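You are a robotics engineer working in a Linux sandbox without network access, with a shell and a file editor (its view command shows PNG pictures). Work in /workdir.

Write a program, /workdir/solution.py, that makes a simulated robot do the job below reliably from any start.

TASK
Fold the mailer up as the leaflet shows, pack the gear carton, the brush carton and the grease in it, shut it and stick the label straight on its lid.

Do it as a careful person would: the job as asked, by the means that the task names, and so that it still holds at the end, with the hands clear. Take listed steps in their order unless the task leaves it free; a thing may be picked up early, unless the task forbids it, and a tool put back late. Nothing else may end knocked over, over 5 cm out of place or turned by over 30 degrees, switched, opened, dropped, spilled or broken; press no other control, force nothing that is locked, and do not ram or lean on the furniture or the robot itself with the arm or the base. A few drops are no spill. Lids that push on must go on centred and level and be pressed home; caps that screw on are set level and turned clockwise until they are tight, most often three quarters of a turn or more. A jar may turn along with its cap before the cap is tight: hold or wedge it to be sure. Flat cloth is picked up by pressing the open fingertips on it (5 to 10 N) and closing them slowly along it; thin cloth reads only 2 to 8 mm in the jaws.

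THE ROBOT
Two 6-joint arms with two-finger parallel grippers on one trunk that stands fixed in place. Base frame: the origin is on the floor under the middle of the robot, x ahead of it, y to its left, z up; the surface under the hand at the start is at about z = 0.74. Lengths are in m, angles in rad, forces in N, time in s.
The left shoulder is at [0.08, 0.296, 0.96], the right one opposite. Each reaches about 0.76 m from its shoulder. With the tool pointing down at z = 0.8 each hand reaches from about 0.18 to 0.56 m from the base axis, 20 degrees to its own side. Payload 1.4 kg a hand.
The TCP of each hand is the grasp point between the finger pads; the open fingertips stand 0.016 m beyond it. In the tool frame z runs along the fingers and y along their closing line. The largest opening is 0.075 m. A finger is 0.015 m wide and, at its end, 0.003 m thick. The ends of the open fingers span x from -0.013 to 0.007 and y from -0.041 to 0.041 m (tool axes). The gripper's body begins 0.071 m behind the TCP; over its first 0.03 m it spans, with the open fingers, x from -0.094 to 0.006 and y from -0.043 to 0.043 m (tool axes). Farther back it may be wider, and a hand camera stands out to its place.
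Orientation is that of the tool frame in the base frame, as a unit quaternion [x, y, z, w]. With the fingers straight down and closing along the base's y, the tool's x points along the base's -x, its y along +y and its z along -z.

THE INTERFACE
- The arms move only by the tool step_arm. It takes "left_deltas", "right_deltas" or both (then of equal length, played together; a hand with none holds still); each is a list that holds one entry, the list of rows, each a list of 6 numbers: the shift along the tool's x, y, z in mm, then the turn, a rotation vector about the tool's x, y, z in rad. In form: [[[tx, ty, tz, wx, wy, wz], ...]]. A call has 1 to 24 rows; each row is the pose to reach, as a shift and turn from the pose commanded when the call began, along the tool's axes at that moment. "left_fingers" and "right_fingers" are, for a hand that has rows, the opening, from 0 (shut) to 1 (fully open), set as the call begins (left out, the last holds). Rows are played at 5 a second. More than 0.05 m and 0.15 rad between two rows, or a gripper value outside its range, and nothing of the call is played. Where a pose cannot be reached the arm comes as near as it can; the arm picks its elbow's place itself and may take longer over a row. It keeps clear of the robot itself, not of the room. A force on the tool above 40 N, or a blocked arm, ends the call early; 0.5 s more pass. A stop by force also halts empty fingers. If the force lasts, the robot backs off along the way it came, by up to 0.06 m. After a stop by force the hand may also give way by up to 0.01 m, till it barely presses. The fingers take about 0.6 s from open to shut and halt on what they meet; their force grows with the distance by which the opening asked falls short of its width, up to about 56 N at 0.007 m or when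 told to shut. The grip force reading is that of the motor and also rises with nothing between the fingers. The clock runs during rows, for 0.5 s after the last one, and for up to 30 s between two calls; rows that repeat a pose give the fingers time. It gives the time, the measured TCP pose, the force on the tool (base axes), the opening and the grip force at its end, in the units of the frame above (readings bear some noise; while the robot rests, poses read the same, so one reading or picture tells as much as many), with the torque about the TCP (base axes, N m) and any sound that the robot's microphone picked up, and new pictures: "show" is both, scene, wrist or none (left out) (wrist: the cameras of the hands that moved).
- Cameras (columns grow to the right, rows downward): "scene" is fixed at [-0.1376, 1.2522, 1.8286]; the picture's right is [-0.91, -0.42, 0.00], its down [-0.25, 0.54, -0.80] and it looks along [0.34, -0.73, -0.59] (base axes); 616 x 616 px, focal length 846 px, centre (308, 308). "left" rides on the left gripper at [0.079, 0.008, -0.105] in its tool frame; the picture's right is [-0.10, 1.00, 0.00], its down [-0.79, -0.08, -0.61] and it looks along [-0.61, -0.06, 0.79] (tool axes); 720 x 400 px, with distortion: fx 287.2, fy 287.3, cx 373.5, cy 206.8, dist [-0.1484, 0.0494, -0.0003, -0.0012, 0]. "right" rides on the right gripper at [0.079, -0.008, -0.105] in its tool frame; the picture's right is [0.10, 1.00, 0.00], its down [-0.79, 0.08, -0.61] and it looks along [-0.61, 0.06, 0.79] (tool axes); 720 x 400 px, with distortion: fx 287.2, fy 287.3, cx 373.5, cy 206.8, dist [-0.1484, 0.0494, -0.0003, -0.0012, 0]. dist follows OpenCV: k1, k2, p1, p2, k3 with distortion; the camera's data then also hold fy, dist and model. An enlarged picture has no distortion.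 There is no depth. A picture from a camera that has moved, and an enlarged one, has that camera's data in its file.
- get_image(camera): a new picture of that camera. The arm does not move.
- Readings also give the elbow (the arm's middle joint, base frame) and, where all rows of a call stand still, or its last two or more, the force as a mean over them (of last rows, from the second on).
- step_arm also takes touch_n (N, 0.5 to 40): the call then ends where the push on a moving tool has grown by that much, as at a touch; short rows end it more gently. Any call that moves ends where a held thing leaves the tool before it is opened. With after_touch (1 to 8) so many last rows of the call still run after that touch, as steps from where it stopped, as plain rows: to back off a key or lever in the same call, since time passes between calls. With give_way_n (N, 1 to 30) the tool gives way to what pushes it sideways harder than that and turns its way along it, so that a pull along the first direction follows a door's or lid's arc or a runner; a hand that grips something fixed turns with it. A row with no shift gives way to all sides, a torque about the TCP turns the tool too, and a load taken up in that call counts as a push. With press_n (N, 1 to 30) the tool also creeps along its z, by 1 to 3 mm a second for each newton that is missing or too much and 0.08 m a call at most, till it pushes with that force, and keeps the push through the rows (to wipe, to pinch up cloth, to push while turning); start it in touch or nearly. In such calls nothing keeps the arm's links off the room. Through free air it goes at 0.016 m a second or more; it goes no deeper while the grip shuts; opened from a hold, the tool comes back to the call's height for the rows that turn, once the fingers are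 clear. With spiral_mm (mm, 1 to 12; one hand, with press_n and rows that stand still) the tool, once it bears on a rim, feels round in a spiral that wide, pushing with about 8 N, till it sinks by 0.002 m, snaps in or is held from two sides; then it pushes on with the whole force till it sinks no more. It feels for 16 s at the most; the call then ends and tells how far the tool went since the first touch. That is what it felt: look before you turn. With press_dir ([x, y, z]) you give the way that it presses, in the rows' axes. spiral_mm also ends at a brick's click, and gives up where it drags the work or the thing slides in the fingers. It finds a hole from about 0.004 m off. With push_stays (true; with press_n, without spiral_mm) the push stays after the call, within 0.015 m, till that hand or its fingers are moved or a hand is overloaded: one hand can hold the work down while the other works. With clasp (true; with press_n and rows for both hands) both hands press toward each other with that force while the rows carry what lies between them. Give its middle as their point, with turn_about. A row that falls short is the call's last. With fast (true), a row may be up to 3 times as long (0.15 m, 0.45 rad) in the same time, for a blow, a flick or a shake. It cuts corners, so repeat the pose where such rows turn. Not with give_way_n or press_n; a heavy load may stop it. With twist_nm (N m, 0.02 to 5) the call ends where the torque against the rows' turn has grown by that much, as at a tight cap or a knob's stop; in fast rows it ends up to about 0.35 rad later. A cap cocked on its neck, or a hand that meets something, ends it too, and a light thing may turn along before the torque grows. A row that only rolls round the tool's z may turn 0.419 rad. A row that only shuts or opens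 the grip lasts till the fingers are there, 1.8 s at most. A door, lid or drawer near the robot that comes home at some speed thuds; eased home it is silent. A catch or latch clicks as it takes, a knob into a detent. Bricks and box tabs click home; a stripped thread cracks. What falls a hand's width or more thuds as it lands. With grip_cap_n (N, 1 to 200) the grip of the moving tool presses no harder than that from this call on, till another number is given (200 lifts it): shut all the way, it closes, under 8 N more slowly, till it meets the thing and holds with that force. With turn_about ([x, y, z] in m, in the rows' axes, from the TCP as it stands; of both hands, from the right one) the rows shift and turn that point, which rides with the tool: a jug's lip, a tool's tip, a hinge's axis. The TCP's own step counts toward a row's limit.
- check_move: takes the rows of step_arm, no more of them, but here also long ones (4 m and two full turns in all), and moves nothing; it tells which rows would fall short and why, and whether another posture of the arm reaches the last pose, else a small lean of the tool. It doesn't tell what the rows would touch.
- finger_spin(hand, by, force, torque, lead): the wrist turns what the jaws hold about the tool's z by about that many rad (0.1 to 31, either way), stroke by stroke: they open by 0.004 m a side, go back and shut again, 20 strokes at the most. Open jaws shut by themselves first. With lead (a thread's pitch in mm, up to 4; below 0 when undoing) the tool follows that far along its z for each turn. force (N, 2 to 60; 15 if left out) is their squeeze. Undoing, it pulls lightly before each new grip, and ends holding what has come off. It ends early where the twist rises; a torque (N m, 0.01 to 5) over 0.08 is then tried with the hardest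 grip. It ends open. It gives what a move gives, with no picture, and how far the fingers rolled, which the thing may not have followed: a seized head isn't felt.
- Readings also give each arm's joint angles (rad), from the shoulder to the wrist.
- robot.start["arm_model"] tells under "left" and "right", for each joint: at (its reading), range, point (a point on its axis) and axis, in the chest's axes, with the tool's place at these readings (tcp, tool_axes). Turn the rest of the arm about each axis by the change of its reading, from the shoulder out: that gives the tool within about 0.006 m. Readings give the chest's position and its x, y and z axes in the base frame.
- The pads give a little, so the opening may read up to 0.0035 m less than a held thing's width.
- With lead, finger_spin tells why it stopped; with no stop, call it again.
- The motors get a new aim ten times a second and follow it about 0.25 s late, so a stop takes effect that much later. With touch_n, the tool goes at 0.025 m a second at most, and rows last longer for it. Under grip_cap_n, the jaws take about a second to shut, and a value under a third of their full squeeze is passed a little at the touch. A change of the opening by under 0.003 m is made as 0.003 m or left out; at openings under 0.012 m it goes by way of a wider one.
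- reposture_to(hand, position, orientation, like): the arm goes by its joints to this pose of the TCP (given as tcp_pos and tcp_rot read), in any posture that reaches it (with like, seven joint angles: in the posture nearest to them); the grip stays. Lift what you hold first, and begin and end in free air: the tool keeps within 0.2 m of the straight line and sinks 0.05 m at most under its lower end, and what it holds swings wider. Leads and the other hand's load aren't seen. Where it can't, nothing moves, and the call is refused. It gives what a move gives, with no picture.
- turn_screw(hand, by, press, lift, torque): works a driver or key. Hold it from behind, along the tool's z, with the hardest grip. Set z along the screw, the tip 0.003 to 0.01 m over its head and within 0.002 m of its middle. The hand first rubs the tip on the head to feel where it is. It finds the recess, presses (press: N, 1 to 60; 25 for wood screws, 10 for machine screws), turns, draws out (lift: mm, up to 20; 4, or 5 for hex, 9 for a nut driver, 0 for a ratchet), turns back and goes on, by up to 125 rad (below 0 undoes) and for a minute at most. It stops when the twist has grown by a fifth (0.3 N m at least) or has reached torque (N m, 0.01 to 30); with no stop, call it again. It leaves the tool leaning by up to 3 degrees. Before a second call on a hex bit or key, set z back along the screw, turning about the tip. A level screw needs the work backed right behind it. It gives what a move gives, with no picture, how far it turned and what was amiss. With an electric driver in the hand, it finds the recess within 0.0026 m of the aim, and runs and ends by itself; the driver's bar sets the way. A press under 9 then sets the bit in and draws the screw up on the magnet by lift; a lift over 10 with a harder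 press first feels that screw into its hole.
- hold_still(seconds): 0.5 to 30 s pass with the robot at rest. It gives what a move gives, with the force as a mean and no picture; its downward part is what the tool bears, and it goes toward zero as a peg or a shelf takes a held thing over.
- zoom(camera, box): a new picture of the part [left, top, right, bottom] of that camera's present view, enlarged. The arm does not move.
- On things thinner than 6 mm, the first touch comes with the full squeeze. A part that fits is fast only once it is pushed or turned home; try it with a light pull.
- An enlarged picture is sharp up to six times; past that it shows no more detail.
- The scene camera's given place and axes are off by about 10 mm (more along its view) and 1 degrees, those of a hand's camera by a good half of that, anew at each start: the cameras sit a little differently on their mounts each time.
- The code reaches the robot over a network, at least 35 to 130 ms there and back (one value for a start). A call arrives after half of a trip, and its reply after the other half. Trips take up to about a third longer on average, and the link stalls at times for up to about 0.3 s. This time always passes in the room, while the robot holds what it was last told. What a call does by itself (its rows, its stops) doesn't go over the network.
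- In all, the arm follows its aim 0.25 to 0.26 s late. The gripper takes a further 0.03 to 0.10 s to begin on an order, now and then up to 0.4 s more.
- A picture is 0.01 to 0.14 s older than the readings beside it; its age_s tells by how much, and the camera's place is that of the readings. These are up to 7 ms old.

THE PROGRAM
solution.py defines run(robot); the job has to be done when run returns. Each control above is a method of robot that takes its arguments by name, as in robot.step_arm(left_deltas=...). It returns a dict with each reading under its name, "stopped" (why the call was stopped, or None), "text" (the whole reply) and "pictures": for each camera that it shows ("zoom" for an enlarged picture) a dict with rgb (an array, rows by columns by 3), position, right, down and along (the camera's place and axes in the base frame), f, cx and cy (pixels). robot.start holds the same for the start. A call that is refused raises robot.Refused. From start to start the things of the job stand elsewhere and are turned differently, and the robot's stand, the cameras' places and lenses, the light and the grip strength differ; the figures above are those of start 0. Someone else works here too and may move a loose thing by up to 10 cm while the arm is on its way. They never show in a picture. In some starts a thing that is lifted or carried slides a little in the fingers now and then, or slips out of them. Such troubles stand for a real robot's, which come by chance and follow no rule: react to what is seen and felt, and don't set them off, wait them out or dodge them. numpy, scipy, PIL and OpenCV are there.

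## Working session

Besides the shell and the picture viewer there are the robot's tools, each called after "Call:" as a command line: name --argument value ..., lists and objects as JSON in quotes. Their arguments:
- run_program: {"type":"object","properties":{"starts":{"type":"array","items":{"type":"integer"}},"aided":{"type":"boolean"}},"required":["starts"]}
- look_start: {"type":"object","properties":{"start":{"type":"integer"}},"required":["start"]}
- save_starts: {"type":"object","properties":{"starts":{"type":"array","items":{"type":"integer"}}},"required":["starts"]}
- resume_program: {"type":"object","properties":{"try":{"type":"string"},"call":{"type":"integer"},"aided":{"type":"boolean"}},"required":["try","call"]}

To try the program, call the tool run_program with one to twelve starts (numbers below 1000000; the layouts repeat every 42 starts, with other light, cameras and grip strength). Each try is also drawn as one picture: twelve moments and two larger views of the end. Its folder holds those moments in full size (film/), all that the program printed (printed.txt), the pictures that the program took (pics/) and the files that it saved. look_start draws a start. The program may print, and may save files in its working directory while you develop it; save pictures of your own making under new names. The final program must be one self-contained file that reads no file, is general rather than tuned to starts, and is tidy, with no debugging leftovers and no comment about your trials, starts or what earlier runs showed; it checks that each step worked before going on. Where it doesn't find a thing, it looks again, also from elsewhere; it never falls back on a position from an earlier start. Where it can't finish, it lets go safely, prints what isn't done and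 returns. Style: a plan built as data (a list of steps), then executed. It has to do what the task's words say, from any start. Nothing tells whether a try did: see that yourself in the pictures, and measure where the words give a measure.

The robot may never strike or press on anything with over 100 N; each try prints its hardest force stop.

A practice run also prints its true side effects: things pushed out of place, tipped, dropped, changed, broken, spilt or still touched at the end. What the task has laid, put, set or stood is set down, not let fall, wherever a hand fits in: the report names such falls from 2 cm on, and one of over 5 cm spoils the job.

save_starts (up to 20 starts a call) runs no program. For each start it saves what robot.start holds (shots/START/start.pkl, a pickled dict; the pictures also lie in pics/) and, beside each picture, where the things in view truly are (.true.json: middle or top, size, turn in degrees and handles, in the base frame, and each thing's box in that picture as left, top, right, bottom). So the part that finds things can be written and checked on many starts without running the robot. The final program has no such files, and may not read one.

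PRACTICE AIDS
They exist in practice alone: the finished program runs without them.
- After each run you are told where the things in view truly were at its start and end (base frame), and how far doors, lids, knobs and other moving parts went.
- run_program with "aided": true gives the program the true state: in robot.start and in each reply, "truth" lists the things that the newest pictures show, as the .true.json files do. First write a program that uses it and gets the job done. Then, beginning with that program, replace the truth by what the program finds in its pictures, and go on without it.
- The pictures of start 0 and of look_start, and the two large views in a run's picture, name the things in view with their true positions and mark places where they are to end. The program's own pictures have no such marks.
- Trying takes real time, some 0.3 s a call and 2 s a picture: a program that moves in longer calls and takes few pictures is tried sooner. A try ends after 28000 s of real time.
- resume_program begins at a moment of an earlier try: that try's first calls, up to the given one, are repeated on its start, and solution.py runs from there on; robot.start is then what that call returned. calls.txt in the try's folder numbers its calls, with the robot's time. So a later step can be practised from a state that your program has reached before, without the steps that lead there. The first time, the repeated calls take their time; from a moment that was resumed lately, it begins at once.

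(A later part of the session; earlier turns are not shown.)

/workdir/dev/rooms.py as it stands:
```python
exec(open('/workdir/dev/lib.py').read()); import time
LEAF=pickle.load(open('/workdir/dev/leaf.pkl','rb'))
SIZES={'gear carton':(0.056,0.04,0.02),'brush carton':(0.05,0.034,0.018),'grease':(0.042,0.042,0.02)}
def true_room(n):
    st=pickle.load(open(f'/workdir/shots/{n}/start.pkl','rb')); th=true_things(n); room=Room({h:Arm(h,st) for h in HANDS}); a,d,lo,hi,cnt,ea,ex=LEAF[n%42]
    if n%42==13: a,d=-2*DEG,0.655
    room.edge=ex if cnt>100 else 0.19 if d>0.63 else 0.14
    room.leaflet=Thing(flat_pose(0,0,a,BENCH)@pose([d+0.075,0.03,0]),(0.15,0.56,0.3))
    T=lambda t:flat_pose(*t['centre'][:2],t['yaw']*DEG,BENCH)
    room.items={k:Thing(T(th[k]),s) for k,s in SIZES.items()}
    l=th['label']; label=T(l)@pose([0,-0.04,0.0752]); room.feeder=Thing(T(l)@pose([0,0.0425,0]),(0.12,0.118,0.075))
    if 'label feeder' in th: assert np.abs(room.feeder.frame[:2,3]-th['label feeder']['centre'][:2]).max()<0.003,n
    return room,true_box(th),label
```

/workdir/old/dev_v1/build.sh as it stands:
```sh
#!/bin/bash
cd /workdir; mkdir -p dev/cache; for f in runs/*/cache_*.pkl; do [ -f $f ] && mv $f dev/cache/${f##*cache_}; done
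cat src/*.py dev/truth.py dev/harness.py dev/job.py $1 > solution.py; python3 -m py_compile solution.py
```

```bash
cd /workdir; ls; ls dev; cat dev/build.sh; cat dev/x_label.py; ls runs | tail -5
```

```text
__pycache__
dev
old
pics
runs
shots
solution.py
src
start0
v
base0.py
bot1.py
build.sh
cache
cal1.pkl
calx.pkl
coll.pkl
coll.py
coll2.pkl
coll3.pkl
data.py
dry.py
e1.py
e1_old.py
e2.py
e3.py
e4.py
e_tilt.py
feas.py
fitt.py
frames.pkl
geo.py
harness.py
job.py
k0.py
kin.py
l.sh
last.sh
lay.py
leaf.pkl
lib.py
lib0.py
lk.sh
mont.py
outl.py
rect.py
rooms.py
survey.py
t1.py
t10.py
t12.py
t13.py
t14.py
t15.py
t16.py
t17.py
t18.py
t19.py
t2.py
t20.py
t21.py
t22.py
t23.py
t3.py
t30.py
t31.py
t32.py
t33.py
t4.py
t40.py
t41.py
t42.py
t5.py
t50.py
t51.py
t6.py
t7.py
t8.py
t9.py
tops.py
truth.py
vis0.py
x_label.py
x_lock.py
x_lock2.py
x_tuck.py
#!/bin/bash
# usage: dev/build.sh ['python settings'] [file]
cd /workdir; for f in runs/*/cache_*.pkl; do [ -f $f ] && mv $f dev/cache/${f##*cache_}; done
cat src/*.py dev/truth.py dev/harness.py $2 > solution.py; echo "$1" >> solution.py; python3 -m py_compile solution.py
LID_TOP=pose([0,0,1.4*MM])
def _run(robot):
    job=Job(robot); get_ready(job); pinch=label_pinch_for(job.room); PHASE[0]='stick'
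    if 'FORCE' in globals(): pinch=FORCE
    job.room.box=flat_pose(0.385,-0.05,-80*DEG,BENCH+CARD/2); Job.measure=lambda *a:FakeFit()
    def lab(job,r,name,*a):
        t=SPY.now.get('label')
        if t: say('            label',off(job.room.box,job.gauge@flat_pose(*t['centre'][:2],t['yaw']*DEG)),'z',round(t['centre'][2]*1e3,1),'tilt',t.get('tilt'))
    wrap_method(Job,'verify',after=lab)
    mv=Rig.move
    s=Stick(pinch); say('## label',SPY.n)
    for k in range(2):
        try: s.perform(job,Grip(pinch.cast,None),k)
        except Failed as e: say('!!!!',e); job.let_go()
        if s.stuck: break
    lab(job,None,None)
    for h in HANDS: job.park(h)
086_start20
086_start21
086_start29
086_start4
086_start7
```

```bash
cd /workdir; cat dev/dry.py; wc -l src/*.py
```

```text
"""kinematic dry run: python3 dev/dry.py START"""
import os,sys; os.environ['OMP_NUM_THREADS']='1'; os.environ['OPENBLAS_NUM_THREADS']='1'
N=int(sys.argv[1]); os.makedirs(f'/tmp/dry/{N}',exist_ok=True); os.chdir(f'/tmp/dry/{N}')
if os.path.exists('log.txt'): os.remove('log.txt')
exec(open('/workdir/dev/rooms.py').read())
exec(compile(open('/workdir/dev/harness.py').read(),'harness','exec'))
ROOM,BLANK,LABEL=true_room(N)
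class Fake:
    class Refused(Exception): pass
    def __init__(s,n):
        s.start=pickle.load(open(f'/workdir/shots/{n}/start.pkl','rb'))
        s.r={k:v for k,v in s.start.items() if k!='pictures'}; s.r['text']=''; s.r['pictures']={}; s.r['stopped']=None
        s.arms={h:Arm(h,s.start) for h in HANDS}; s.T={h:a.read for h,a in s.arms.items()}; s.q={h:a.q for h,a in s.arms.items()}
    def step_arm(s,**k):
        for h in s.T:
            if h+'_deltas' in k:
                rows=np.array(k[h+'_deltas'][0]); assert len(rows)<=24; T0=s.T[h]
                for d in rows:
                    T=T0@nudge(d*[1e-3,1e-3,1e-3,1,1,1]); e=twist(inverse(s.T[h])@T)
                    assert np.linalg.norm(e[:3])<0.05 and np.linalg.norm(e[3:])<0.15,e
                    s.T[h]=T; s.q[h],m=s.arms[h].chain.solve(T,s.q[h])
                    if m<0.02: say('   joint margin',h,m)
                a=JOB.rig.arms[h]; T=a.chain.forward(a.q_aim)[0]
                s.r[h+'_tcp_pos']=T[:3,3].tolist(); s.r[h+'_tcp_rot']=Rotation.from_matrix(T[:3,:3]).as_quat().tolist(); s.r[h+'_joint angles']=np.insert(a.q_aim,2,0).tolist()
                if h+'_fingers' in k: s.r[h+'_gripper_width']=k[h+'_fingers']*0.075
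        s.r['t']+=len(rows)*0.2+0.6
        return dict(s.r)
    def hold_still(s,seconds): s.r['t']+=seconds; return dict(s.r)
    def get_image(s,camera): return dict(text='',pictures={camera:s.start['pictures'][camera]})
    def zoom(s,camera,box): return dict(text='',pictures={'zoom':s.start['pictures'][camera]})
DRY=1
def _get_ready(job):
    global JOB; JOB=job; r=job.room; r.box=BLANK; r.edge,r.leaflet,r.items,r.feeder,r.label=ROOM.edge,ROOM.leaflet,dict(ROOM.items),ROOM.feeder,LABEL
    for h in HANDS: job.park(h)
Job.notice=lambda j,n,v:not(n=='label' and j.rig.arms[LABELLER].tip[2,3]>0.88 and np.linalg.norm((j.rig.arms[LABELLER].tip-j.room.label)[:2,3])<0.03 and TAKEN)
TAKEN=[]; _tl=Job.play
def play(j,moves,frame=None):
    _tl(j,moves,frame)
    if frame is j.room.label: TAKEN.append(1)
    if any(m.clicks for m in moves): j.rig.clicks+=2
Job.play=play
Job.verify=lambda *a:None; Job.feel=lambda *a:np.eye(4); Job.sightings=lambda j,*v:[]
def cp(job,item): job.look_at(PACKER,apply(job.room.box,BOX_INSIDE[::23]),0.2,0.3); job.packed.add(item)
Job.locate=cp
Stick.seen_on_lid=staticmethod(lambda j:np.eye(4) if TAKEN else None)
if len(sys.argv)>2: exec(sys.argv[2])
run(Fake(N))
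   119 src/a_math.py
   129 src/b_card.py
   153 src/c_view.py
   308 src/d_arm.py
   157 src/e_body.py
   259 src/f_hand.py
   382 src/g_moves.py
   183 src/h_rehearse.py
    87 src/hh_grasp.py
   127 src/i_route.py
   166 src/j_pilot.py
   116 src/k_things.py
   211 src/l_fit.py
   340 src/m_job.py
    87 src/n_survey.py
   319 src/o_plan.py
  3143 total
```

```bash
cd /workdir; dev/build.sh "CACHE=True; SETBACKS=[3]; REAL_LIMIT=1000; SAVE=False" dev/x_label.py; sed -i 's/\[:2,3\])<0.03 and TAKEN/[:2,3])<0.08 and TAKEN/' dev/dry.py; (for n in 15 29 0 21; do nice python3 dev/dry.py $n > /tmp/dry_$n.out 2>&1; done &) ; cat src/o_plan.py
```

```text
# ---------------------------------------------------------------- steps
# A step's moves serve the router's rehearsal too. After each try of a step, the pictures tell whether it is done.

class Fold:
    """Moves that leave some creases at least at the given angles. A fold with a peak goes farther at each new try."""

    def __init__(self, script, goal, peak=None, **fixed):
        self.script, self.goal, self.peak, self.fixed = script, goal, peak, fixed

    def moves(self, angles, hold, attempt=0):
        return self.script(angles, **self.fixed, **({"peak": self.peak + 5 * attempt} if self.peak else {}))

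    def reached(self, angles, short=0):
        return all(angles[crease] >= least - short for crease, least in self.goal.items())

    def done(self, job, grip, attempt):
        """After two tries a little less will do."""
        return self.reached(grip.cast.angles(job.room.angles), 3 * max(attempt - 1, 0))

    def perform(self, job, grip, attempt):
        moves = grip.cast.moves(self.moves(grip.cast.angles(job.room.angles), grip.hold, attempt))
        if not any(grip.cast.worker in move.paths for move in moves):
            job.park(grip.cast.worker)
        if not grip.hold:
            job.approach(grip.cast.worker, moves)
        job.play(moves)
        job.inspect(grip.cast.worker, list(after({}, moves)))


class Check:
    """A step that is done again if the steps after it have undone it."""

    def __init__(self, step):
        self.done, self.perform = step.done, step.perform

    def moves(self, angles, hold):
        return []

    def reached(self, angles):
        return True


class Lock(Fold):
    """A side wall is rolled over. It is locked once both its tabs have clicked, or else if it stays up try after try."""

    def __init__(self):
        super().__init__(lock_side_moves, {"right outer": 75})
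        self.stands, self.clicks = 0, 0

    def moves(self, angles, hold, attempt=None):
        return self.script(angles) + (click_side_moves() if attempt is None else [])

    def reached(self, angles):
        return False

    def done(self, job, grip, attempt):
        return set(grip.cast.angles(LOCKED)) <= job.locked

    def perform(self, job, grip, attempt):
        self.clicks -= job.rig.clicks
        try:
            super().perform(job, grip, attempt)
            self.stands = self.stands + 1 if grip.cast.angles(job.room.angles)["right outer"] > 75 else 0
            if self.stands and self.clicks + job.rig.clicks < 2:
                job.play(grip.cast.moves(click_side_moves()))
                if self.clicks + job.rig.clicks < 2:
                    job.inspect(grip.cast.worker, list(grip.cast.angles(ROLLED)))
        finally:
            self.clicks += job.rig.clicks
        if self.stands > 4 or self.stands and self.clicks >= 2:
            job.locked |= set(grip.cast.angles(LOCKED))
            job.room.angles = {**job.room.angles, **grip.cast.angles(LOCKED)}


class Pack:
    """An item goes to its slot in the box."""

    def __init__(self, item, x):
        self.item, self.x = item, x

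    def moves(self, angles, hold, side=1):
        return put_moves(hand_at(side * self.x, -4, 9, (90, PACK_PITCH, 0)), KINDS[self.item].size[0], 72)

    def reached(self, angles):
        return False

    def done(self, job, grip, attempt):
        return self.item in job.packed

    def way(self, room, planned):
        """The grasp, with either hand, and the moves that bring the item to its slot most easily; None if none do."""
        item, best = room.items[self.item], (np.inf, None)
        for cast in CASTS:
            moves = cast.moves(self.moves(room.angles, None, cast.side * planned.side))
            putting = max(Rehearsal(moves, room.angles).margins(room, room.box[None])[0], 0.003 * (cast == planned))
            for grasp in item_grasps(cast.worker, item.size, True):
                margin = min(putting, picking_margin(room, self.item, grasp)) - 0.002
                if margin > 0:
                    ends, _ = room.postures(grasp.hand, np.array([item.frame @ grasp.tip, room.box @ moves[0].paths[grasp.hand][0][0]]))
                    cost = penalty(margin) + 0.15 * np.linalg.norm(np.diff(ends, axis=0) * JOINT_WEIGHTS)
                    best = min(best, (cost, (grasp, moves)), key=lambda way: way[0])
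        return best[1]

    def perform(self, job, grip, attempt):
        room, job.packing_cast = job.room, job.packing_cast if job.packed else grip.cast

        def choose():
            if not self.way(room, job.packing_cast):
                job.set_aside(self.item, room.box, room.angles, [(rehearse(grip, [self], room.angles), room.box[None])])
            way = self.way(room, job.packing_cast)
            if not way:
                raise Failed(f"the {self.item} can't be gripped where it lies")
            return way

        moves = job.pick_up(self.item, choose)
        job.approach(job.cargo.grasp.hand, moves)
        job.play(moves)
        job.unload()
        job.locate(self.item)


class Stick:
    """The label goes from the feeder onto the lid."""

    def __init__(self, pinch):
        self.pinch, self.pinched, self.stuck = pinch, False, False
        self.place = LID_TOP @ pose([pinch.cast.side * LABEL_MIDDLE * MM, -LABEL_LENGTH / 2, 0])

    def moves(self, angles, hold):
        return lay_label_moves(self.place, self.pinch.cast.side, self.pinch.skew) + smooth_label_moves(self.place)

    def reached(self, angles):
        return False

    def done(self, job, grip, attempt):
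        return self.stuck

    def perform(self, job, grip, attempt):
        cast, slope, skew = self.pinch
        job.park(other_hand(LABELLER))
        if not self.pinched or len(job.pilot.loads[LABELLER]) or self.seen_on_lid(job) is None:
            self.fetch(job)
            lay = cast.moves(lay_label_moves(self.place, cast.side, skew))
            job.approach(LABELLER, lay)
            job.play(lay[:2])
            job.pilot.loads[LABELLER] = NO_LOAD
            job.play(lay[2:])
            job.park(other_hand(LABELLER))
        smooth = cast.moves(smooth_label_moves(self.place))
        job.approach(LABELLER, smooth)
        job.play(smooth)
        job.inspect(LABELLER, ["lid"])
        label = self.seen_on_lid(job)
        self.stuck = label is not None
        if self.stuck and abs(wrap(heading(label), np.pi)) > 5 * DEG:
            print("The label is on the lid, but not straight.")

    def fetch(self, job):
        """A label that was pinched before, and is neither on the lid nor on the feeder, still sticks to the fingers."""
        cast, slope, skew = self.pinch
        moves = cast.moves(take_label_moves(slope, skew))
        if not self.pinched:
            job.find("label")
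            job.play(moves[:2], job.room.label)
        moves, self.pinched, job.pilot.loads[LABELLER] = moves[-1 if self.pinched else 2:], True, LABEL_LOAD
        job.play(moves, job.room.label)
        if job.notice("label", job.look(LABELLER)):
            self.pinched, job.pilot.loads[LABELLER] = False, NO_LOAD
            raise Failed("the label is still on the feeder")

    @staticmethod
    def seen_on_lid(job):
        """The label's pose in the box frame, if it shows on the lid."""
        kind, box = KINDS["label"], job.room.box
        lid = apply(box @ LID_TOP, _cuboid(160, 100, 0))
        for look in (partial(job.zoom, lid), partial(job.look_at, LABELLER, lid + 0.004 * UP)):
            place = spot(look(), kind, box[:2, 3] - 0.05, box[:2, 3] + 0.05, lid[:, 2].mean() - kind.size[2])
            if place is not None and np.linalg.norm((place - box)[:2, 3]) < 0.07:
                return inverse(box) @ place


class Phase:
    """Steps that are done with one grip at one place, and the holds that can carry the mailer there."""

    def __init__(self, title, steps, holds=(None,), sides=(1, -1), workers=HANDS, carriers=(), regrips=1):
        self.title, self.steps, self.regrips = title, steps, regrips
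        self.grips = [Grip(Cast(worker, side), hold) for worker in workers for side in sides for hold in holds]
        self.carriers = [Grip(cast, hold) for cast in CASTS for hold in carriers]
        self.packs = [step.item for step in steps if isinstance(step, Pack)]

    def steps_left(self, grip, angles):
        return [step for step in self.steps if not step.reached(grip.cast.angles(angles))] or self.steps[-1:]


def build_plan(pinch):
    """The leaflet's steps. Moves are written for the right side; side -1 mirrors them."""
    ears = [Fold(ear_moves, {f"right {end} ear": 83}, 161, end=end) for end in ("front", "back")]
    ears.append(Check(ears[0]))
    raise_side = Fold(raise_side_moves, {"right outer": 32})
    wing = Fold(wing_moves, {"right wing": 78}, 152)
    wall = [WALL_PINCH]
    return [
        Phase("lift the front wall", [Fold(lift_front_moves, {"front": 26}, 78)], BRIDGES[:1], carriers=BRIDGES, regrips=3),
        Phase("lift the back wall", [Fold(lift_back_moves, {"back": 26}, 65)], BRIDGES[:1], carriers=BRIDGES, regrips=2),
        Phase("raise the front wall", [Fold(front_moves, {"front": 74}, 148)], [FLOOR_PIN], carriers=BRIDGES),
        Phase("raise the back wall", [Fold(back_moves, {"back": 78}, 150)], [FLAP_PIN], carriers=wall),
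        Phase("turn in the right ears", ears, wall, [1], carriers=wall),
        Phase("turn in the left ears", ears, wall, [-1], carriers=wall),
        Phase("roll and lock the left wall", [raise_side, Fold(square_back_moves, {"back": 84}, 93), Lock()], wall, [-1], carriers=wall),
        Phase("roll and lock the right wall", [raise_side, Lock()], wall, [1], carriers=wall),
        Phase("pack the three items", [Pack(item, x) for item, x in zip(ITEMS, (-49, -1, 49))], workers=[PACKER], carriers=wall),
        Phase("turn in the lid's right wing", [wing], [TUCK_PINCH], [1], carriers=wall),
        Phase("turn in the lid's left wing", [wing, Fold(bend_tuck_moves, {"tuck": 25}, 74)], [TUCK_PINCH], [-1]),
        Phase("lower the lid", [Fold(lower_lid_moves, {"lid": 32})]),
        Phase("tuck the flap in", [Fold(curl_tuck_moves, {"tuck": 67}, 136), Fold(tuck_in_moves, {"lid": 62, "tuck": 86}, 117)], [BACKSTOP]),
        Phase("press the lid home", [Fold(press_lid_moves, {"lid": 87})]),
        Phase("stick the label on", [Stick(pinch)], sides=[pinch.cast.side], workers=[LABELLER], carriers=[CLASP]),
    ]


# ---------------------------------------------------------------- carrying the plan out

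class Foreman:
    """Takes the job through the plan's phases, and finds a new route whenever the mailer has left the old one."""

    def __init__(self, job, plan):
        self.job, self.plan, self.stops = job, list(plan), []

    def on_route(self):
        room, stop = self.job.room, self.stops[0]
        if stop.legs:
            return apart(room.box, stop.legs[0].boxes[0]) < 0.02
        return not self.plan[0].carriers or (apart(room.box, stop.box) < 0.025 and self.margin() > 0.002)

    def margin(self):
        """The room for the rest of this phase, with the mailer as it now lies."""
        room, grip = self.job.room, self.stops[0].grip
        rehearsal = rehearse(grip, self.plan[0].steps_left(grip, room.angles), room.angles)
        return min([rehearsal.margins(room, room.box[None])[0]]
                   + [rehearsal.footprint_margins(item, room.box[None])[0] + 0.004 for item in room.items.values()])

    def creases_in_play(self):
        if not self.stops:
            return []
        cast, hold = self.stops[0].grip
        angles = cast.angles(self.job.room.angles)
        return list(cast.angles(after({}, [move for step in self.plan[0].steps for move in step.moves(angles, hold)])))

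    def route(self):
        stops, aside = Router(self.job.room, self.plan).best()
        if not stops and not (self.stops and not self.stops[0].legs):
            raise Failed("the hands find no place at which to fold the mailer")
        self.stops = stops or self.stops
        sweeps = [(stop.rehearsal, stop.box[None]) for stop in self.stops]
        sweeps += [(leg.rehearsal, leg.boxes) for stop in self.stops for leg in stop.legs]
        for name in aside if stops else ():
            packing = next(stop for phase, stop in zip(self.plan, self.stops) if phase.packs)
            self.job.set_aside(name, packing.box, packing.rehearsal.start, sweeps)

    def arrive(self):
        for _ in range(3):
            if not self.stops or not self.on_route():
                self.route()
            while self.stops[0].legs and self.on_route():
                self.job.take(self.stops[0].legs[0].grip)
                if self.on_route():
                    self.job.carry(self.stops[0].legs.pop(0))
            if not self.stops[0].legs and self.on_route():
                return

    def work(self):
        job = self.job
        for step in self.plan[0].steps:
            for attempt in range(4):
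                if self.stops and step.done(job, self.stops[0].grip, attempt):
                    break
                if attempt == 3:
                    raise Failed("the card doesn't stay as it should")
                self.arrive()
                grip = self.stops[0].grip
                if job.grip != grip:
                    job.take(grip)
                    if grip.hold in (WALL_PINCH, TUCK_PINCH):
                        job.inspect(grip.cast.worker)
                step.perform(job, grip, attempt)

    def carry_out(self):
        setbacks = 0
        while self.plan:
            try:
                if setbacks:
                    self.job.let_go()
                    self.job.take_stock(self.creases_in_play())
                self.work()
            except Failed as trouble:
                setbacks += 1
                print(f"Setback at '{self.plan[0].title}': {trouble}")
                if setbacks > 3:
                    raise
            else:
                setbacks = 0
                del self.plan[0], self.stops[0]


def run(robot):
    job, foreman = Job(robot), None
    try:
        get_ready(job)
        foreman = Foreman(job, build_plan(label_pinch_for(job.room)))
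        foreman.carry_out()
    except (Failed, robot.Refused) as trouble:
        left = ", ".join(phase.title for phase in foreman.plan) if foreman else "the whole job"
        print(f"Stopped because {trouble}. Not done: {left}.")
    with suppress(Failed, robot.Refused):
        job.let_go()
        for name in HANDS:
            job.park(name)
```

Call:
run_program --starts '[15,29,21,7,2,20,4,0]' --aided true

```text
start 15: the program ran to its end; ended at 110 s after 59 calls; force stops 0; side effects: none; picture: runs/087_start15/film.png
truly, at the start (base frame, m): mailer middle [0.431, 0.07, 0.741], turned 68.0 degrees; gear carton middle [0.336, 0.324, 0.75], turned -180.0 degrees; mailer inside top [0.427, 0.071, 0.743], turned 68.0 degrees; brush carton middle [0.474, 0.325, 0.749], turned 172.0 degrees; grease middle [0.427, 0.422, 0.75], turned 9.0 degrees; label middle [0.284, -0.208, 0.815], turned -90.0 degrees; label feeder middle [0.327, -0.208, 0.777], turned -90.0 degrees; mailer right lid wing middle [0.31, 0.229, 0.741], turned to 0.0 degrees (shut 90.0, open 0.0); mailer right back ear middle [0.395, 0.208, 0.741], turned to 0.0 degrees (shut 90.0, open 0.0); mailer tuck flap middle [0.199, 0.162, 0.741], turned to -0.0 degrees (shut 90.0, open 0.0); mailer lid middle [0.273, 0.133, 0.741], turned to -0.0 degrees (shut 90.0, open 0.0); mailer back wall middle [0.351, 0.102, 0.741], turned to -0.0 degrees (shut 90.0, open 0.0); mailer right wall top middle [0.488, 0.214, 0.741], turned to 0.0 degrees (shut 90.0, open 0.0); mailer right inner wall middle [0.5, 0.243, 0.741], turned to 0.0 degrees (shut 90.0, open 0.0); mailer right outer wall middle [0.476, 0.184, 0.741], turned to -0.0 degrees (shut 90.0, open 0.0); mailer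 left inner wall middle [0.362, -0.103, 0.741], turned to 0.0 degrees (shut 90.0, open 0.0)
truly, at the end (base frame, m): mailer middle [0.431, 0.071, 0.742], turned 68.0 degrees; gear carton middle [0.336, 0.324, 0.75], turned -180.0 degrees; mailer inside top [0.427, 0.072, 0.743], turned 68.0 degrees; brush carton middle [0.474, 0.325, 0.749], turned 172.0 degrees; grease middle [0.427, 0.422, 0.75], turned 9.0 degrees; label middle [0.395, -0.071, 0.744], turned -80.0 degrees; label feeder middle [0.328, -0.208, 0.777], turned -90.0 degrees
truly, parts that move: mailer right lid wing turns from 90 (shut) to 0 (open) degrees: 0 at the start, 0 to 0 on the way, 0 at the end; mailer right back ear turns from 90 (shut) to 0 (open) degrees: 0 at the start, 0 to 0 on the way, 0 at the end; mailer tuck flap turns from 90 (shut) to 0 (open) degrees: -0 at the start, -0 to -0 on the way, -0 at the end; mailer lid turns from 90 (shut) to 0 (open) degrees: -0 at the start, -0 to -0 on the way, -0 at the end; mailer back wall turns from 90 (shut) to 0 (open) degrees: -0 at the start, -0 to -0 on the way, 0 at the end; mailer right wall top turns from 90 (shut) to 0 (open) degrees: 0 at the start, 0 to 0 on the way, 0 at the end; mailer right inner wall turns from 90 (shut) to 0 (open) degrees: 0 at the start, 0 to 0 on the way, 0 at the end; mailer right outer wall turns from 90 (shut) to 0 (open) degrees: -0 at the start, -0 to -0 on the way, 0 at the end

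start 29: the program ran to its end; ended at 115 s after 60 calls; force stops 0; side effects: none; picture: runs/087_start29/film.png
truly, at the start (base frame, m): mailer middle [0.312, -0.153, 0.741], turned -110.0 degrees; gear carton middle [0.504, 0.088, 0.75], turned -8.0 degrees; mailer inside top [0.316, -0.155, 0.743], turned -110.0 degrees; brush carton middle [0.234, 0.101, 0.749], turned 6.0 degrees; grease middle [0.366, 0.245, 0.75], turned -27.0 degrees; label middle [0.252, -0.446, 0.815], turned -121.0 degrees; mailer left front ear middle [0.272, -0.017, 0.741], turned to -0.0 degrees (shut 90.0, open 0.0); mailer left inner wall middle [0.375, 0.022, 0.741], turned to 0.0 degrees (shut 90.0, open 0.0); mailer left wall top middle [0.364, -0.008, 0.741], turned to 0.0 degrees (shut 90.0, open 0.0); mailer right outer wall middle [0.271, -0.269, 0.741], turned to -0.0 degrees (shut 90.0, open 0.0); mailer left outer wall middle [0.354, -0.038, 0.741], turned to -0.0 degrees (shut 90.0, open 0.0); mailer right back ear middle [0.353, -0.29, 0.741], turned to 0.0 degrees (shut 90.0, open 0.0); mailer right wall top middle [0.26, -0.299, 0.741], turned to 0.0 degrees (shut 90.0, open 0.0); mailer right inner wall middle [0.25, -0.329, 0.741], turned to 0.0 degrees (shut 90.0, open 0.0); mailer back wall middle [0.393, -0.182, 0.741], turned to -0.0 degrees (shut 90.0, open 0.0); mailer right front ear middle [0.194, -0.233, 0.741], turned to -0.0 degrees (shut 90.0, open 0.0)
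truly, at the end (base frame, m): mailer middle [0.311, -0.154, 0.742], turned -110.0 degrees; gear carton middle [0.504, 0.088, 0.75], turned -8.0 degrees; mailer inside top [0.315, -0.155, 0.743], turned -110.0 degrees; brush carton middle [0.234, 0.101, 0.749], turned 6.0 degrees; grease middle [0.366, 0.245, 0.75], turned -27.0 degrees; label middle [0.386, -0.075, 0.743], turned -81.0 degrees; label feeder middle [0.288, -0.468, 0.777], turned -121.0 degrees; mailer right inner wall middle [0.249, -0.329, 0.742], turned to -0.0 degrees (shut 90.0, open 0.0); mailer right wall top middle [0.259, -0.299, 0.742], turned to -0.0 degrees (shut 90.0, open 0.0); mailer right outer wall middle [0.27, -0.269, 0.742], turned to 0.0 degrees (shut 90.0, open 0.0); mailer right front ear middle [0.193, -0.233, 0.742], turned to 0.0 degrees (shut 90.0, open 0.0); mailer right back ear middle [0.352, -0.29, 0.742], turned to 0.0 degrees (shut 90.0, open 0.0)
truly, parts that move: mailer left front ear turns from 90 (shut) to 0 (open) degrees: -0 at the start, -0 to -0 on the way, 0 at the end; mailer left inner wall turns from 90 (shut) to 0 (open) degrees: 0 at the start, 0 to 0 on the way, -0 at the end; mailer left wall top turns from 90 (shut) to 0 (open) degrees: 0 at the start, 0 to 0.2 on the way, 0.2 at the end; mailer right outer wall turns from 90 (shut) to 0 (open) degrees: -0 at the start, -0 to -0 on the way, 0 at the end; mailer left outer wall turns from 90 (shut) to 0 (open) degrees: -0 at the start, -0.1 to -0 on the way, -0.1 at the end; mailer right back ear turns from 90 (shut) to 0 (open) degrees: 0 at the start, 0 to 0 on the way, 0 at the end; mailer right wall top turns from 90 (shut) to 0 (open) degrees: 0 at the start, 0 to 0 on the way, -0 at the end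; mailer right inner wall turns from 90 (shut) to 0 (open) degrees: 0 at the start, 0 to 0 on the way, -0 at the end

start 21: the program ran to its end; ended at 111 s after 59 calls; force stops 0; side effects: none; picture: runs/087_start21/film.png
truly, at the start (base frame, m): mailer middle [0.376, 0.033, 0.741], turned -114.0 degrees; gear carton middle [0.458, 0.336, 0.75], turned -122.0 degrees; mailer inside top [0.38, 0.032, 0.743], turned -114.0 degrees; brush carton middle [0.582, 0.14, 0.749], turned 133.0 degrees; grease middle [0.283, 0.296, 0.75], turned -133.0 degrees; label middle [0.364, -0.411, 0.815], turned -112.0 degrees; mailer right outer wall middle [0.326, -0.078, 0.741], turned to -0.0 degrees (shut 90.0, open 0.0); mailer right wall top middle [0.312, -0.108, 0.741], turned to 0.0 degrees (shut 90.0, open 0.0); mailer right inner wall middle [0.299, -0.137, 0.741], turned to 0.0 degrees (shut 90.0, open 0.0); mailer right front ear middle [0.252, -0.037, 0.741], turned to -0.0 degrees (shut 90.0, open 0.0); mailer right back ear middle [0.405, -0.106, 0.741], turned to 0.0 degrees (shut 90.0, open 0.0); mailer front wall middle [0.299, 0.068, 0.741], turned to 0.0 degrees (shut 90.0, open 0.0); mailer back wall middle [0.454, -0.002, 0.741], turned to -0.0 degrees (shut 90.0, open 0.0); mailer right lid wing middle [0.489, -0.131, 0.741], turned to 0.0 degrees (shut 90.0, open 0.0); mailer left front ear middle [0.347, 0.173, 0.741], turned to -0.0 degrees (shut 90.0, open 0.0); mailer lid middle [0.531, -0.037, 0.741], turned to -0.0 degrees (shut 90.0, open 0.0)
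truly, at the end (base frame, m): mailer middle [0.376, 0.033, 0.742], turned -115.0 degrees; gear carton middle [0.458, 0.336, 0.75], turned -122.0 degrees; mailer inside top [0.379, 0.031, 0.743], turned -115.0 degrees; brush carton middle [0.582, 0.14, 0.749], turned 133.0 degrees; grease middle [0.283, 0.296, 0.75], turned -133.0 degrees; label middle [0.387, -0.074, 0.743], turned -81.0 degrees; label feeder middle [0.404, -0.427, 0.777], turned -112.0 degrees
truly, parts that move: mailer right outer wall turns from 90 (shut) to 0 (open) degrees: -0 at the start, -0 to -0 on the way, -0 at the end; mailer right wall top turns from 90 (shut) to 0 (open) degrees: 0 at the start, 0 to 0.1 on the way, 0.1 at the end; mailer right inner wall turns from 90 (shut) to 0 (open) degrees: 0 at the start, 0 to 0 on the way, -0 at the end; mailer right front ear turns from 90 (shut) to 0 (open) degrees: -0 at the start, -0 to -0 on the way, 0 at the end; mailer right back ear turns from 90 (shut) to 0 (open) degrees: 0 at the start, 0 to 0.2 on the way, 0 at the end; mailer front wall turns from 90 (shut) to 0 (open) degrees: 0 at the start, 0 to 0 on the way, -0 at the end; mailer back wall turns from 90 (shut) to 0 (open) degrees: -0 at the start, -0 to 0.1 on the way, 0 at the end; mailer right lid wing turns from 90 (shut) to 0 (open) degrees: 0 at the start, 0 to 0 on the way, 0 at the end

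start 7: the program ran to its end; ended at 101 s after 58 calls; force stops 0; side effects: none; picture: runs/087_start7/film.png
truly, at the start (base frame, m): mailer middle [0.417, -0.139, 0.741], turned 10.0 degrees; gear carton middle [0.451, 0.277, 0.75], turned 14.0 degrees; mailer inside top [0.416, -0.135, 0.743], turned 10.0 degrees; brush carton middle [0.356, 0.226, 0.749], turned -83.0 degrees; grease middle [0.575, 0.113, 0.75], turned 45.0 degrees; label middle [0.307, -0.408, 0.815], turned -113.0 degrees; mailer left outer wall middle [0.297, -0.161, 0.741], turned to -0.0 degrees (shut 90.0, open 0.0); mailer left wall top middle [0.265, -0.167, 0.741], turned to 0.0 degrees (shut 90.0, open 0.0); mailer left inner wall middle [0.233, -0.172, 0.741], turned to 0.0 degrees (shut 90.0, open 0.0); mailer left back ear middle [0.289, -0.077, 0.741], turned to 0.0 degrees (shut 90.0, open 0.0); mailer left front ear middle [0.319, -0.242, 0.741], turned to -0.0 degrees (shut 90.0, open 0.0); mailer back wall middle [0.402, -0.055, 0.741], turned to -0.0 degrees (shut 90.0, open 0.0); mailer front wall middle [0.432, -0.223, 0.741], turned to 0.0 degrees (shut 90.0, open 0.0); mailer left lid wing middle [0.285, 0.01, 0.741], turned to 0.0 degrees (shut 90.0, open 0.0); mailer lid middle [0.387, 0.028, 0.741], turned to -0.0 degrees (shut 90.0, open 0.0); label feeder middle [0.346, -0.424, 0.777], turned -113.0 degrees
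truly, at the end (base frame, m): mailer middle [0.416, -0.139, 0.742], turned 10.0 degrees; gear carton middle [0.451, 0.277, 0.75], turned 14.0 degrees; mailer inside top [0.415, -0.135, 0.743], turned 10.0 degrees; brush carton middle [0.356, 0.226, 0.749], turned -83.0 degrees; grease middle [0.575, 0.113, 0.75], turned 45.0 degrees; label middle [0.389, -0.072, 0.743], turned -80.0 degrees; label feeder middle [0.346, -0.424, 0.777], turned -113.0 degrees; mailer left front ear middle [0.318, -0.242, 0.742], turned to 0.0 degrees (shut 90.0, open 0.0)
truly, parts that move: mailer left outer wall turns from 90 (shut) to 0 (open) degrees: -0 at the start, -0 to -0 on the way, 0 at the end; mailer left wall top turns from 90 (shut) to 0 (open) degrees: 0 at the start, 0 to 0 on the way, -0 at the end; mailer left inner wall turns from 90 (shut) to 0 (open) degrees: 0 at the start, 0 to 0 on the way, -0 at the end; mailer left back ear turns from 90 (shut) to 0 (open) degrees: 0 at the start, 0 to 0.1 on the way, 0.1 at the end; mailer left front ear turns from 90 (shut) to 0 (open) degrees: -0 at the start, -0 to -0 on the way, 0 at the end; mailer back wall turns from 90 (shut) to 0 (open) degrees: -0 at the start, -0 to 0.1 on the way, 0 at the end; mailer front wall turns from 90 (shut) to 0 (open) degrees: 0 at the start, 0 to 0 on the way, 0 at the end; mailer left lid wing turns from 90 (shut) to 0 (open) degrees: 0 at the start, 0 to 0 on the way, 0 at the end

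start 2: the program ran to its end; ended at 110 s after 59 calls; force stops 0; side effects: none; picture: runs/087_start2/film.png
truly, at the start (base frame, m): mailer middle [0.354, -0.139, 0.741], turned -124.0 degrees; gear carton middle [0.276, 0.179, 0.75], turned -32.0 degrees; mailer inside top [0.357, -0.141, 0.743], turned -124.0 degrees; brush carton middle [0.432, 0.213, 0.749], turned -96.0 degrees; grease middle [0.376, 0.137, 0.75], turned 58.0 degrees; label middle [0.272, -0.469, 0.815], turned -101.0 degrees; mailer right outer wall middle [0.285, -0.24, 0.741], turned to -0.0 degrees (shut 90.0, open 0.0); mailer right back ear middle [0.36, -0.281, 0.741], turned to 0.0 degrees (shut 90.0, open 0.0); mailer right wall top middle [0.267, -0.267, 0.741], turned to 0.0 degrees (shut 90.0, open 0.0); mailer left front ear middle [0.348, 0.004, 0.741], turned to -0.0 degrees (shut 90.0, open 0.0); mailer back wall middle [0.425, -0.186, 0.741], turned to -0.0 degrees (shut 90.0, open 0.0); mailer right inner wall middle [0.25, -0.294, 0.741], turned to 0.0 degrees (shut 90.0, open 0.0); mailer right front ear middle [0.22, -0.187, 0.741], turned to -0.0 degrees (shut 90.0, open 0.0); mailer front wall middle [0.283, -0.091, 0.741], turned to 0.0 degrees (shut 90.0, open 0.0); mailer right lid wing middle [0.438, -0.319, 0.741], turned to 0.0 degrees (shut 90.0, open 0.0); mailer lid middle [0.494, -0.233, 0.741], turned to -0.0 degrees (shut 90.0, open 0.0)
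truly, at the end (base frame, m): mailer middle [0.354, -0.138, 0.742], turned -124.0 degrees; gear carton middle [0.276, 0.179, 0.75], turned -32.0 degrees; mailer inside top [0.357, -0.141, 0.743], turned -124.0 degrees; brush carton middle [0.432, 0.213, 0.749], turned -96.0 degrees; grease middle [0.376, 0.137, 0.75], turned 58.0 degrees; label middle [0.387, -0.073, 0.743], turned -81.0 degrees; label feeder middle [0.314, -0.477, 0.777], turned -101.0 degrees; mailer right inner wall middle [0.25, -0.293, 0.742], turned to -0.0 degrees (shut 90.0, open 0.0); mailer right lid wing middle [0.438, -0.319, 0.742], turned to 0.0 degrees (shut 90.0, open 0.0); mailer right back ear middle [0.36, -0.281, 0.742], turned to 0.0 degrees (shut 90.0, open 0.0); mailer right wall top middle [0.267, -0.267, 0.742], turned to -0.0 degrees (shut 90.0, open 0.0); mailer right outer wall middle [0.285, -0.24, 0.742], turned to 0.0 degrees (shut 90.0, open 0.0)
truly, parts that move: mailer right outer wall turns from 90 (shut) to 0 (open) degrees: -0 at the start, -0 to -0 on the way, 0 at the end; mailer right back ear turns from 90 (shut) to 0 (open) degrees: 0 at the start, 0 to 0 on the way, 0 at the end; mailer right wall top turns from 90 (shut) to 0 (open) degrees: 0 at the start, 0 to 0 on the way, -0 at the end; mailer left front ear turns from 90 (shut) to 0 (open) degrees: -0 at the start, -0 to -0 on the way, 0 at the end; mailer back wall turns from 90 (shut) to 0 (open) degrees: -0 at the start, -0 to -0 on the way, 0 at the end; mailer right inner wall turns from 90 (shut) to 0 (open) degrees: 0 at the start, 0 to 0 on the way, -0 at the end; mailer right front ear turns from 90 (shut) to 0 (open) degrees: -0 at the start, -0 to -0 on the way, 0 at the end; mailer front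 wall turns from 90 (shut) to 0 (open) degrees: 0 at the start, 0 to 0 on the way, 0 at the end

start 20: the program ran to its end; ended at 33 s after 18 calls; force stops 0; side effects: sp label is still touched; picture: runs/087_start20/film.png
truly, at the start (base frame, m): mailer middle [0.27, -0.018, 0.741], turned -114.0 degrees; gear carton middle [0.234, 0.213, 0.75], turned 106.0 degrees; mailer inside top [0.273, -0.02, 0.743], turned -114.0 degrees; brush carton middle [0.448, 0.149, 0.749], turned 31.0 degrees; grease middle [0.288, 0.322, 0.75], turned 68.0 degrees; label middle [0.36, -0.353, 0.815], turned -60.0 degrees; mailer left inner wall middle [0.345, 0.152, 0.741], turned to 0.0 degrees (shut 90.0, open 0.0); mailer left wall top middle [0.332, 0.123, 0.741], turned to 0.0 degrees (shut 90.0, open 0.0); mailer left outer wall middle [0.319, 0.094, 0.741], turned to -0.0 degrees (shut 90.0, open 0.0); mailer left front ear middle [0.239, 0.121, 0.741], turned to -0.0 degrees (shut 90.0, open 0.0); mailer back wall middle [0.348, -0.053, 0.741], turned to -0.0 degrees (shut 90.0, open 0.0); mailer right outer wall middle [0.22, -0.13, 0.741], turned to -0.0 degrees (shut 90.0, open 0.0); mailer front wall middle [0.192, 0.016, 0.741], turned to 0.0 degrees (shut 90.0, open 0.0); mailer right back ear middle [0.3, -0.157, 0.741], turned to 0.0 degrees (shut 90.0, open 0.0); mailer left back ear middle [0.393, 0.053, 0.741], turned to 0.0 degrees (shut 90.0, open 0.0); mailer right wall top middle [0.207, -0.16, 0.741], turned to 0.0 degrees (shut 90.0, open 0.0)
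truly, at the end (base frame, m): mailer middle [0.27, -0.018, 0.741], turned -114.0 degrees; gear carton middle [0.234, 0.213, 0.75], turned 106.0 degrees; mailer inside top [0.273, -0.02, 0.743], turned -114.0 degrees; brush carton middle [0.448, 0.149, 0.749], turned 31.0 degrees; grease middle [0.288, 0.322, 0.75], turned 68.0 degrees; label middle [0.268, -0.618, 0.871], turned -55.0 degrees; label feeder middle [0.398, -0.332, 0.777], turned -61.0 degrees
truly, parts that move: mailer left inner wall turns from 90 (shut) to 0 (open) degrees: 0 at the start, 0 to 0 on the way, 0 at the end; mailer left wall top turns from 90 (shut) to 0 (open) degrees: 0 at the start, 0 to 0 on the way, 0 at the end; mailer left outer wall turns from 90 (shut) to 0 (open) degrees: -0 at the start, -0 to -0 on the way, -0 at the end; mailer left front ear turns from 90 (shut) to 0 (open) degrees: -0 at the start, -0 to -0 on the way, -0 at the end; mailer back wall turns from 90 (shut) to 0 (open) degrees: -0 at the start, -0 to -0 on the way, -0 at the end; mailer right outer wall turns from 90 (shut) to 0 (open) degrees: -0 at the start, -0 to -0 on the way, -0 at the end; mailer front wall turns from 90 (shut) to 0 (open) degrees: 0 at the start, 0 to 0 on the way, 0 at the end; mailer right back ear turns from 90 (shut) to 0 (open) degrees: 0 at the start, 0 to 0 on the way, 0 at the end

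start 4: the program ran to its end; ended at 103 s after 59 calls; force stops 0; side effects: none; picture: runs/087_start4/film.png
truly, at the start (base frame, m): mailer middle [0.416, 0.016, 0.741], turned -72.0 degrees; gear carton middle [0.557, 0.276, 0.75], turned 141.0 degrees; mailer inside top [0.42, 0.017, 0.743], turned -72.0 degrees; brush carton middle [0.581, 0.367, 0.749], turned -48.0 degrees; grease middle [0.452, 0.273, 0.75], turned 166.0 degrees; label middle [0.575, -0.308, 0.815], turned -72.0 degrees; mailer front wall middle [0.335, -0.011, 0.741], turned to 0.0 degrees (shut 90.0, open 0.0); mailer right front ear middle [0.372, -0.12, 0.741], turned to -0.0 degrees (shut 90.0, open 0.0); mailer left front ear middle [0.301, 0.099, 0.741], turned to -0.0 degrees (shut 90.0, open 0.0); mailer right outer wall middle [0.455, -0.101, 0.741], turned to -0.0 degrees (shut 90.0, open 0.0); mailer right wall top middle [0.465, -0.132, 0.741], turned to 0.0 degrees (shut 90.0, open 0.0); mailer left outer wall middle [0.378, 0.132, 0.741], turned to -0.0 degrees (shut 90.0, open 0.0); mailer right inner wall middle [0.475, -0.162, 0.741], turned to 0.0 degrees (shut 90.0, open 0.0); mailer left wall top middle [0.368, 0.163, 0.741], turned to 0.0 degrees (shut 90.0, open 0.0); mailer back wall middle [0.498, 0.042, 0.741], turned to -0.0 degrees (shut 90.0, open 0.0); mailer right back ear middle [0.532, -0.067, 0.741], turned to 0.0 degrees (shut 90.0, open 0.0)
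truly, at the end (base frame, m): mailer middle [0.417, 0.016, 0.742], turned -72.0 degrees; gear carton middle [0.557, 0.276, 0.75], turned 141.0 degrees; mailer inside top [0.421, 0.017, 0.743], turned -72.0 degrees; brush carton middle [0.581, 0.367, 0.749], turned -48.0 degrees; grease middle [0.452, 0.273, 0.75], turned 166.0 degrees; label middle [0.385, -0.07, 0.743], turned -81.0 degrees; mailer left inner wall middle [0.36, 0.194, 0.742], turned to -0.0 degrees (shut 90.0, open 0.0)
truly, parts that move: mailer front wall turns from 90 (shut) to 0 (open) degrees: 0 at the start, 0 to 0.1 on the way, -0 at the end; mailer right front ear turns from 90 (shut) to 0 (open) degrees: -0 at the start, -0 to -0 on the way, 0 at the end; mailer left front ear turns from 90 (shut) to 0 (open) degrees: -0 at the start, -0 to -0 on the way, 0 at the end; mailer right outer wall turns from 90 (shut) to 0 (open) degrees: -0 at the start, -0 to -0 on the way, 0 at the end; mailer right wall top turns from 90 (shut) to 0 (open) degrees: 0 at the start, 0 to 0 on the way, -0 at the end; mailer left outer wall turns from 90 (shut) to 0 (open) degrees: -0 at the start, -0 to -0 on the way, 0 at the end; mailer right inner wall turns from 90 (shut) to 0 (open) degrees: 0 at the start, 0 to 0 on the way, -0 at the end; mailer left wall top turns from 90 (shut) to 0 (open) degrees: 0 at the start, 0 to 0 on the way, -0 at the end

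start 0: the program ran to its end; ended at 111 s after 63 calls; force stops 0; side effects: none; picture: runs/087_start0/film.png
truly, at the start (base frame, m): mailer middle [0.377, 0.004, 0.741], turned -104.0 degrees; gear carton middle [0.301, 0.287, 0.75], turned -97.0 degrees; mailer inside top [0.381, 0.003, 0.743], turned -104.0 degrees; brush carton middle [0.638, 0.302, 0.749], turned 142.0 degrees; grease middle [0.419, 0.329, 0.75], turned 54.0 degrees; label middle [0.46, -0.302, 0.815], turned -61.0 degrees; mailer right outer wall middle [0.347, -0.114, 0.741], turned to -0.0 degrees (shut 90.0, open 0.0); mailer right front ear middle [0.267, -0.086, 0.741], turned to -0.0 degrees (shut 90.0, open 0.0); mailer right wall top middle [0.339, -0.146, 0.741], turned to 0.0 degrees (shut 90.0, open 0.0); mailer right inner wall middle [0.331, -0.177, 0.741], turned to 0.0 degrees (shut 90.0, open 0.0); mailer left front ear middle [0.323, 0.136, 0.741], turned to -0.0 degrees (shut 90.0, open 0.0); mailer right back ear middle [0.43, -0.127, 0.741], turned to 0.0 degrees (shut 90.0, open 0.0); mailer front wall middle [0.294, 0.025, 0.741], turned to 0.0 degrees (shut 90.0, open 0.0); mailer left inner wall middle [0.423, 0.185, 0.741], turned to 0.0 degrees (shut 90.0, open 0.0); mailer left wall top middle [0.415, 0.155, 0.741], turned to 0.0 degrees (shut 90.0, open 0.0); mailer back wall middle [0.46, -0.017, 0.741], turned to -0.0 degrees (shut 90.0, open 0.0)
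truly, at the end (base frame, m): mailer middle [0.379, 0.005, 0.741], turned -104.0 degrees; gear carton middle [0.301, 0.287, 0.75], turned -97.0 degrees; mailer inside top [0.383, 0.004, 0.743], turned -104.0 degrees; brush carton middle [0.638, 0.302, 0.749], turned 142.0 degrees; grease middle [0.419, 0.329, 0.75], turned 54.0 degrees; label middle [0.392, -0.07, 0.743], turned -80.0 degrees; label feeder middle [0.498, -0.281, 0.777], turned -61.0 degrees
truly, parts that move: mailer right outer wall turns from 90 (shut) to 0 (open) degrees: -0 at the start, -0 to 0.4 on the way, 0.1 at the end; mailer right front ear turns from 90 (shut) to 0 (open) degrees: -0 at the start, -0 to 0.4 on the way, 0.4 at the end; mailer right wall top turns from 90 (shut) to 0 (open) degrees: 0 at the start, 0 to 0 on the way, -0 at the end; mailer right inner wall turns from 90 (shut) to 0 (open) degrees: 0 at the start, 0 to 0 on the way, -0 at the end; mailer left front ear turns from 90 (shut) to 0 (open) degrees: -0 at the start, -0 to -0 on the way, -0 at the end; mailer right back ear turns from 90 (shut) to 0 (open) degrees: 0 at the start, 0 to 0.4 on the way, 0.4 at the end; mailer front wall turns from 90 (shut) to 0 (open) degrees: 0 at the start, 0 to 0.1 on the way, 0.1 at the end; mailer left inner wall turns from 90 (shut) to 0 (open) degrees: 0 at the start, 0 to 0 on the way, 0 at the end
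```

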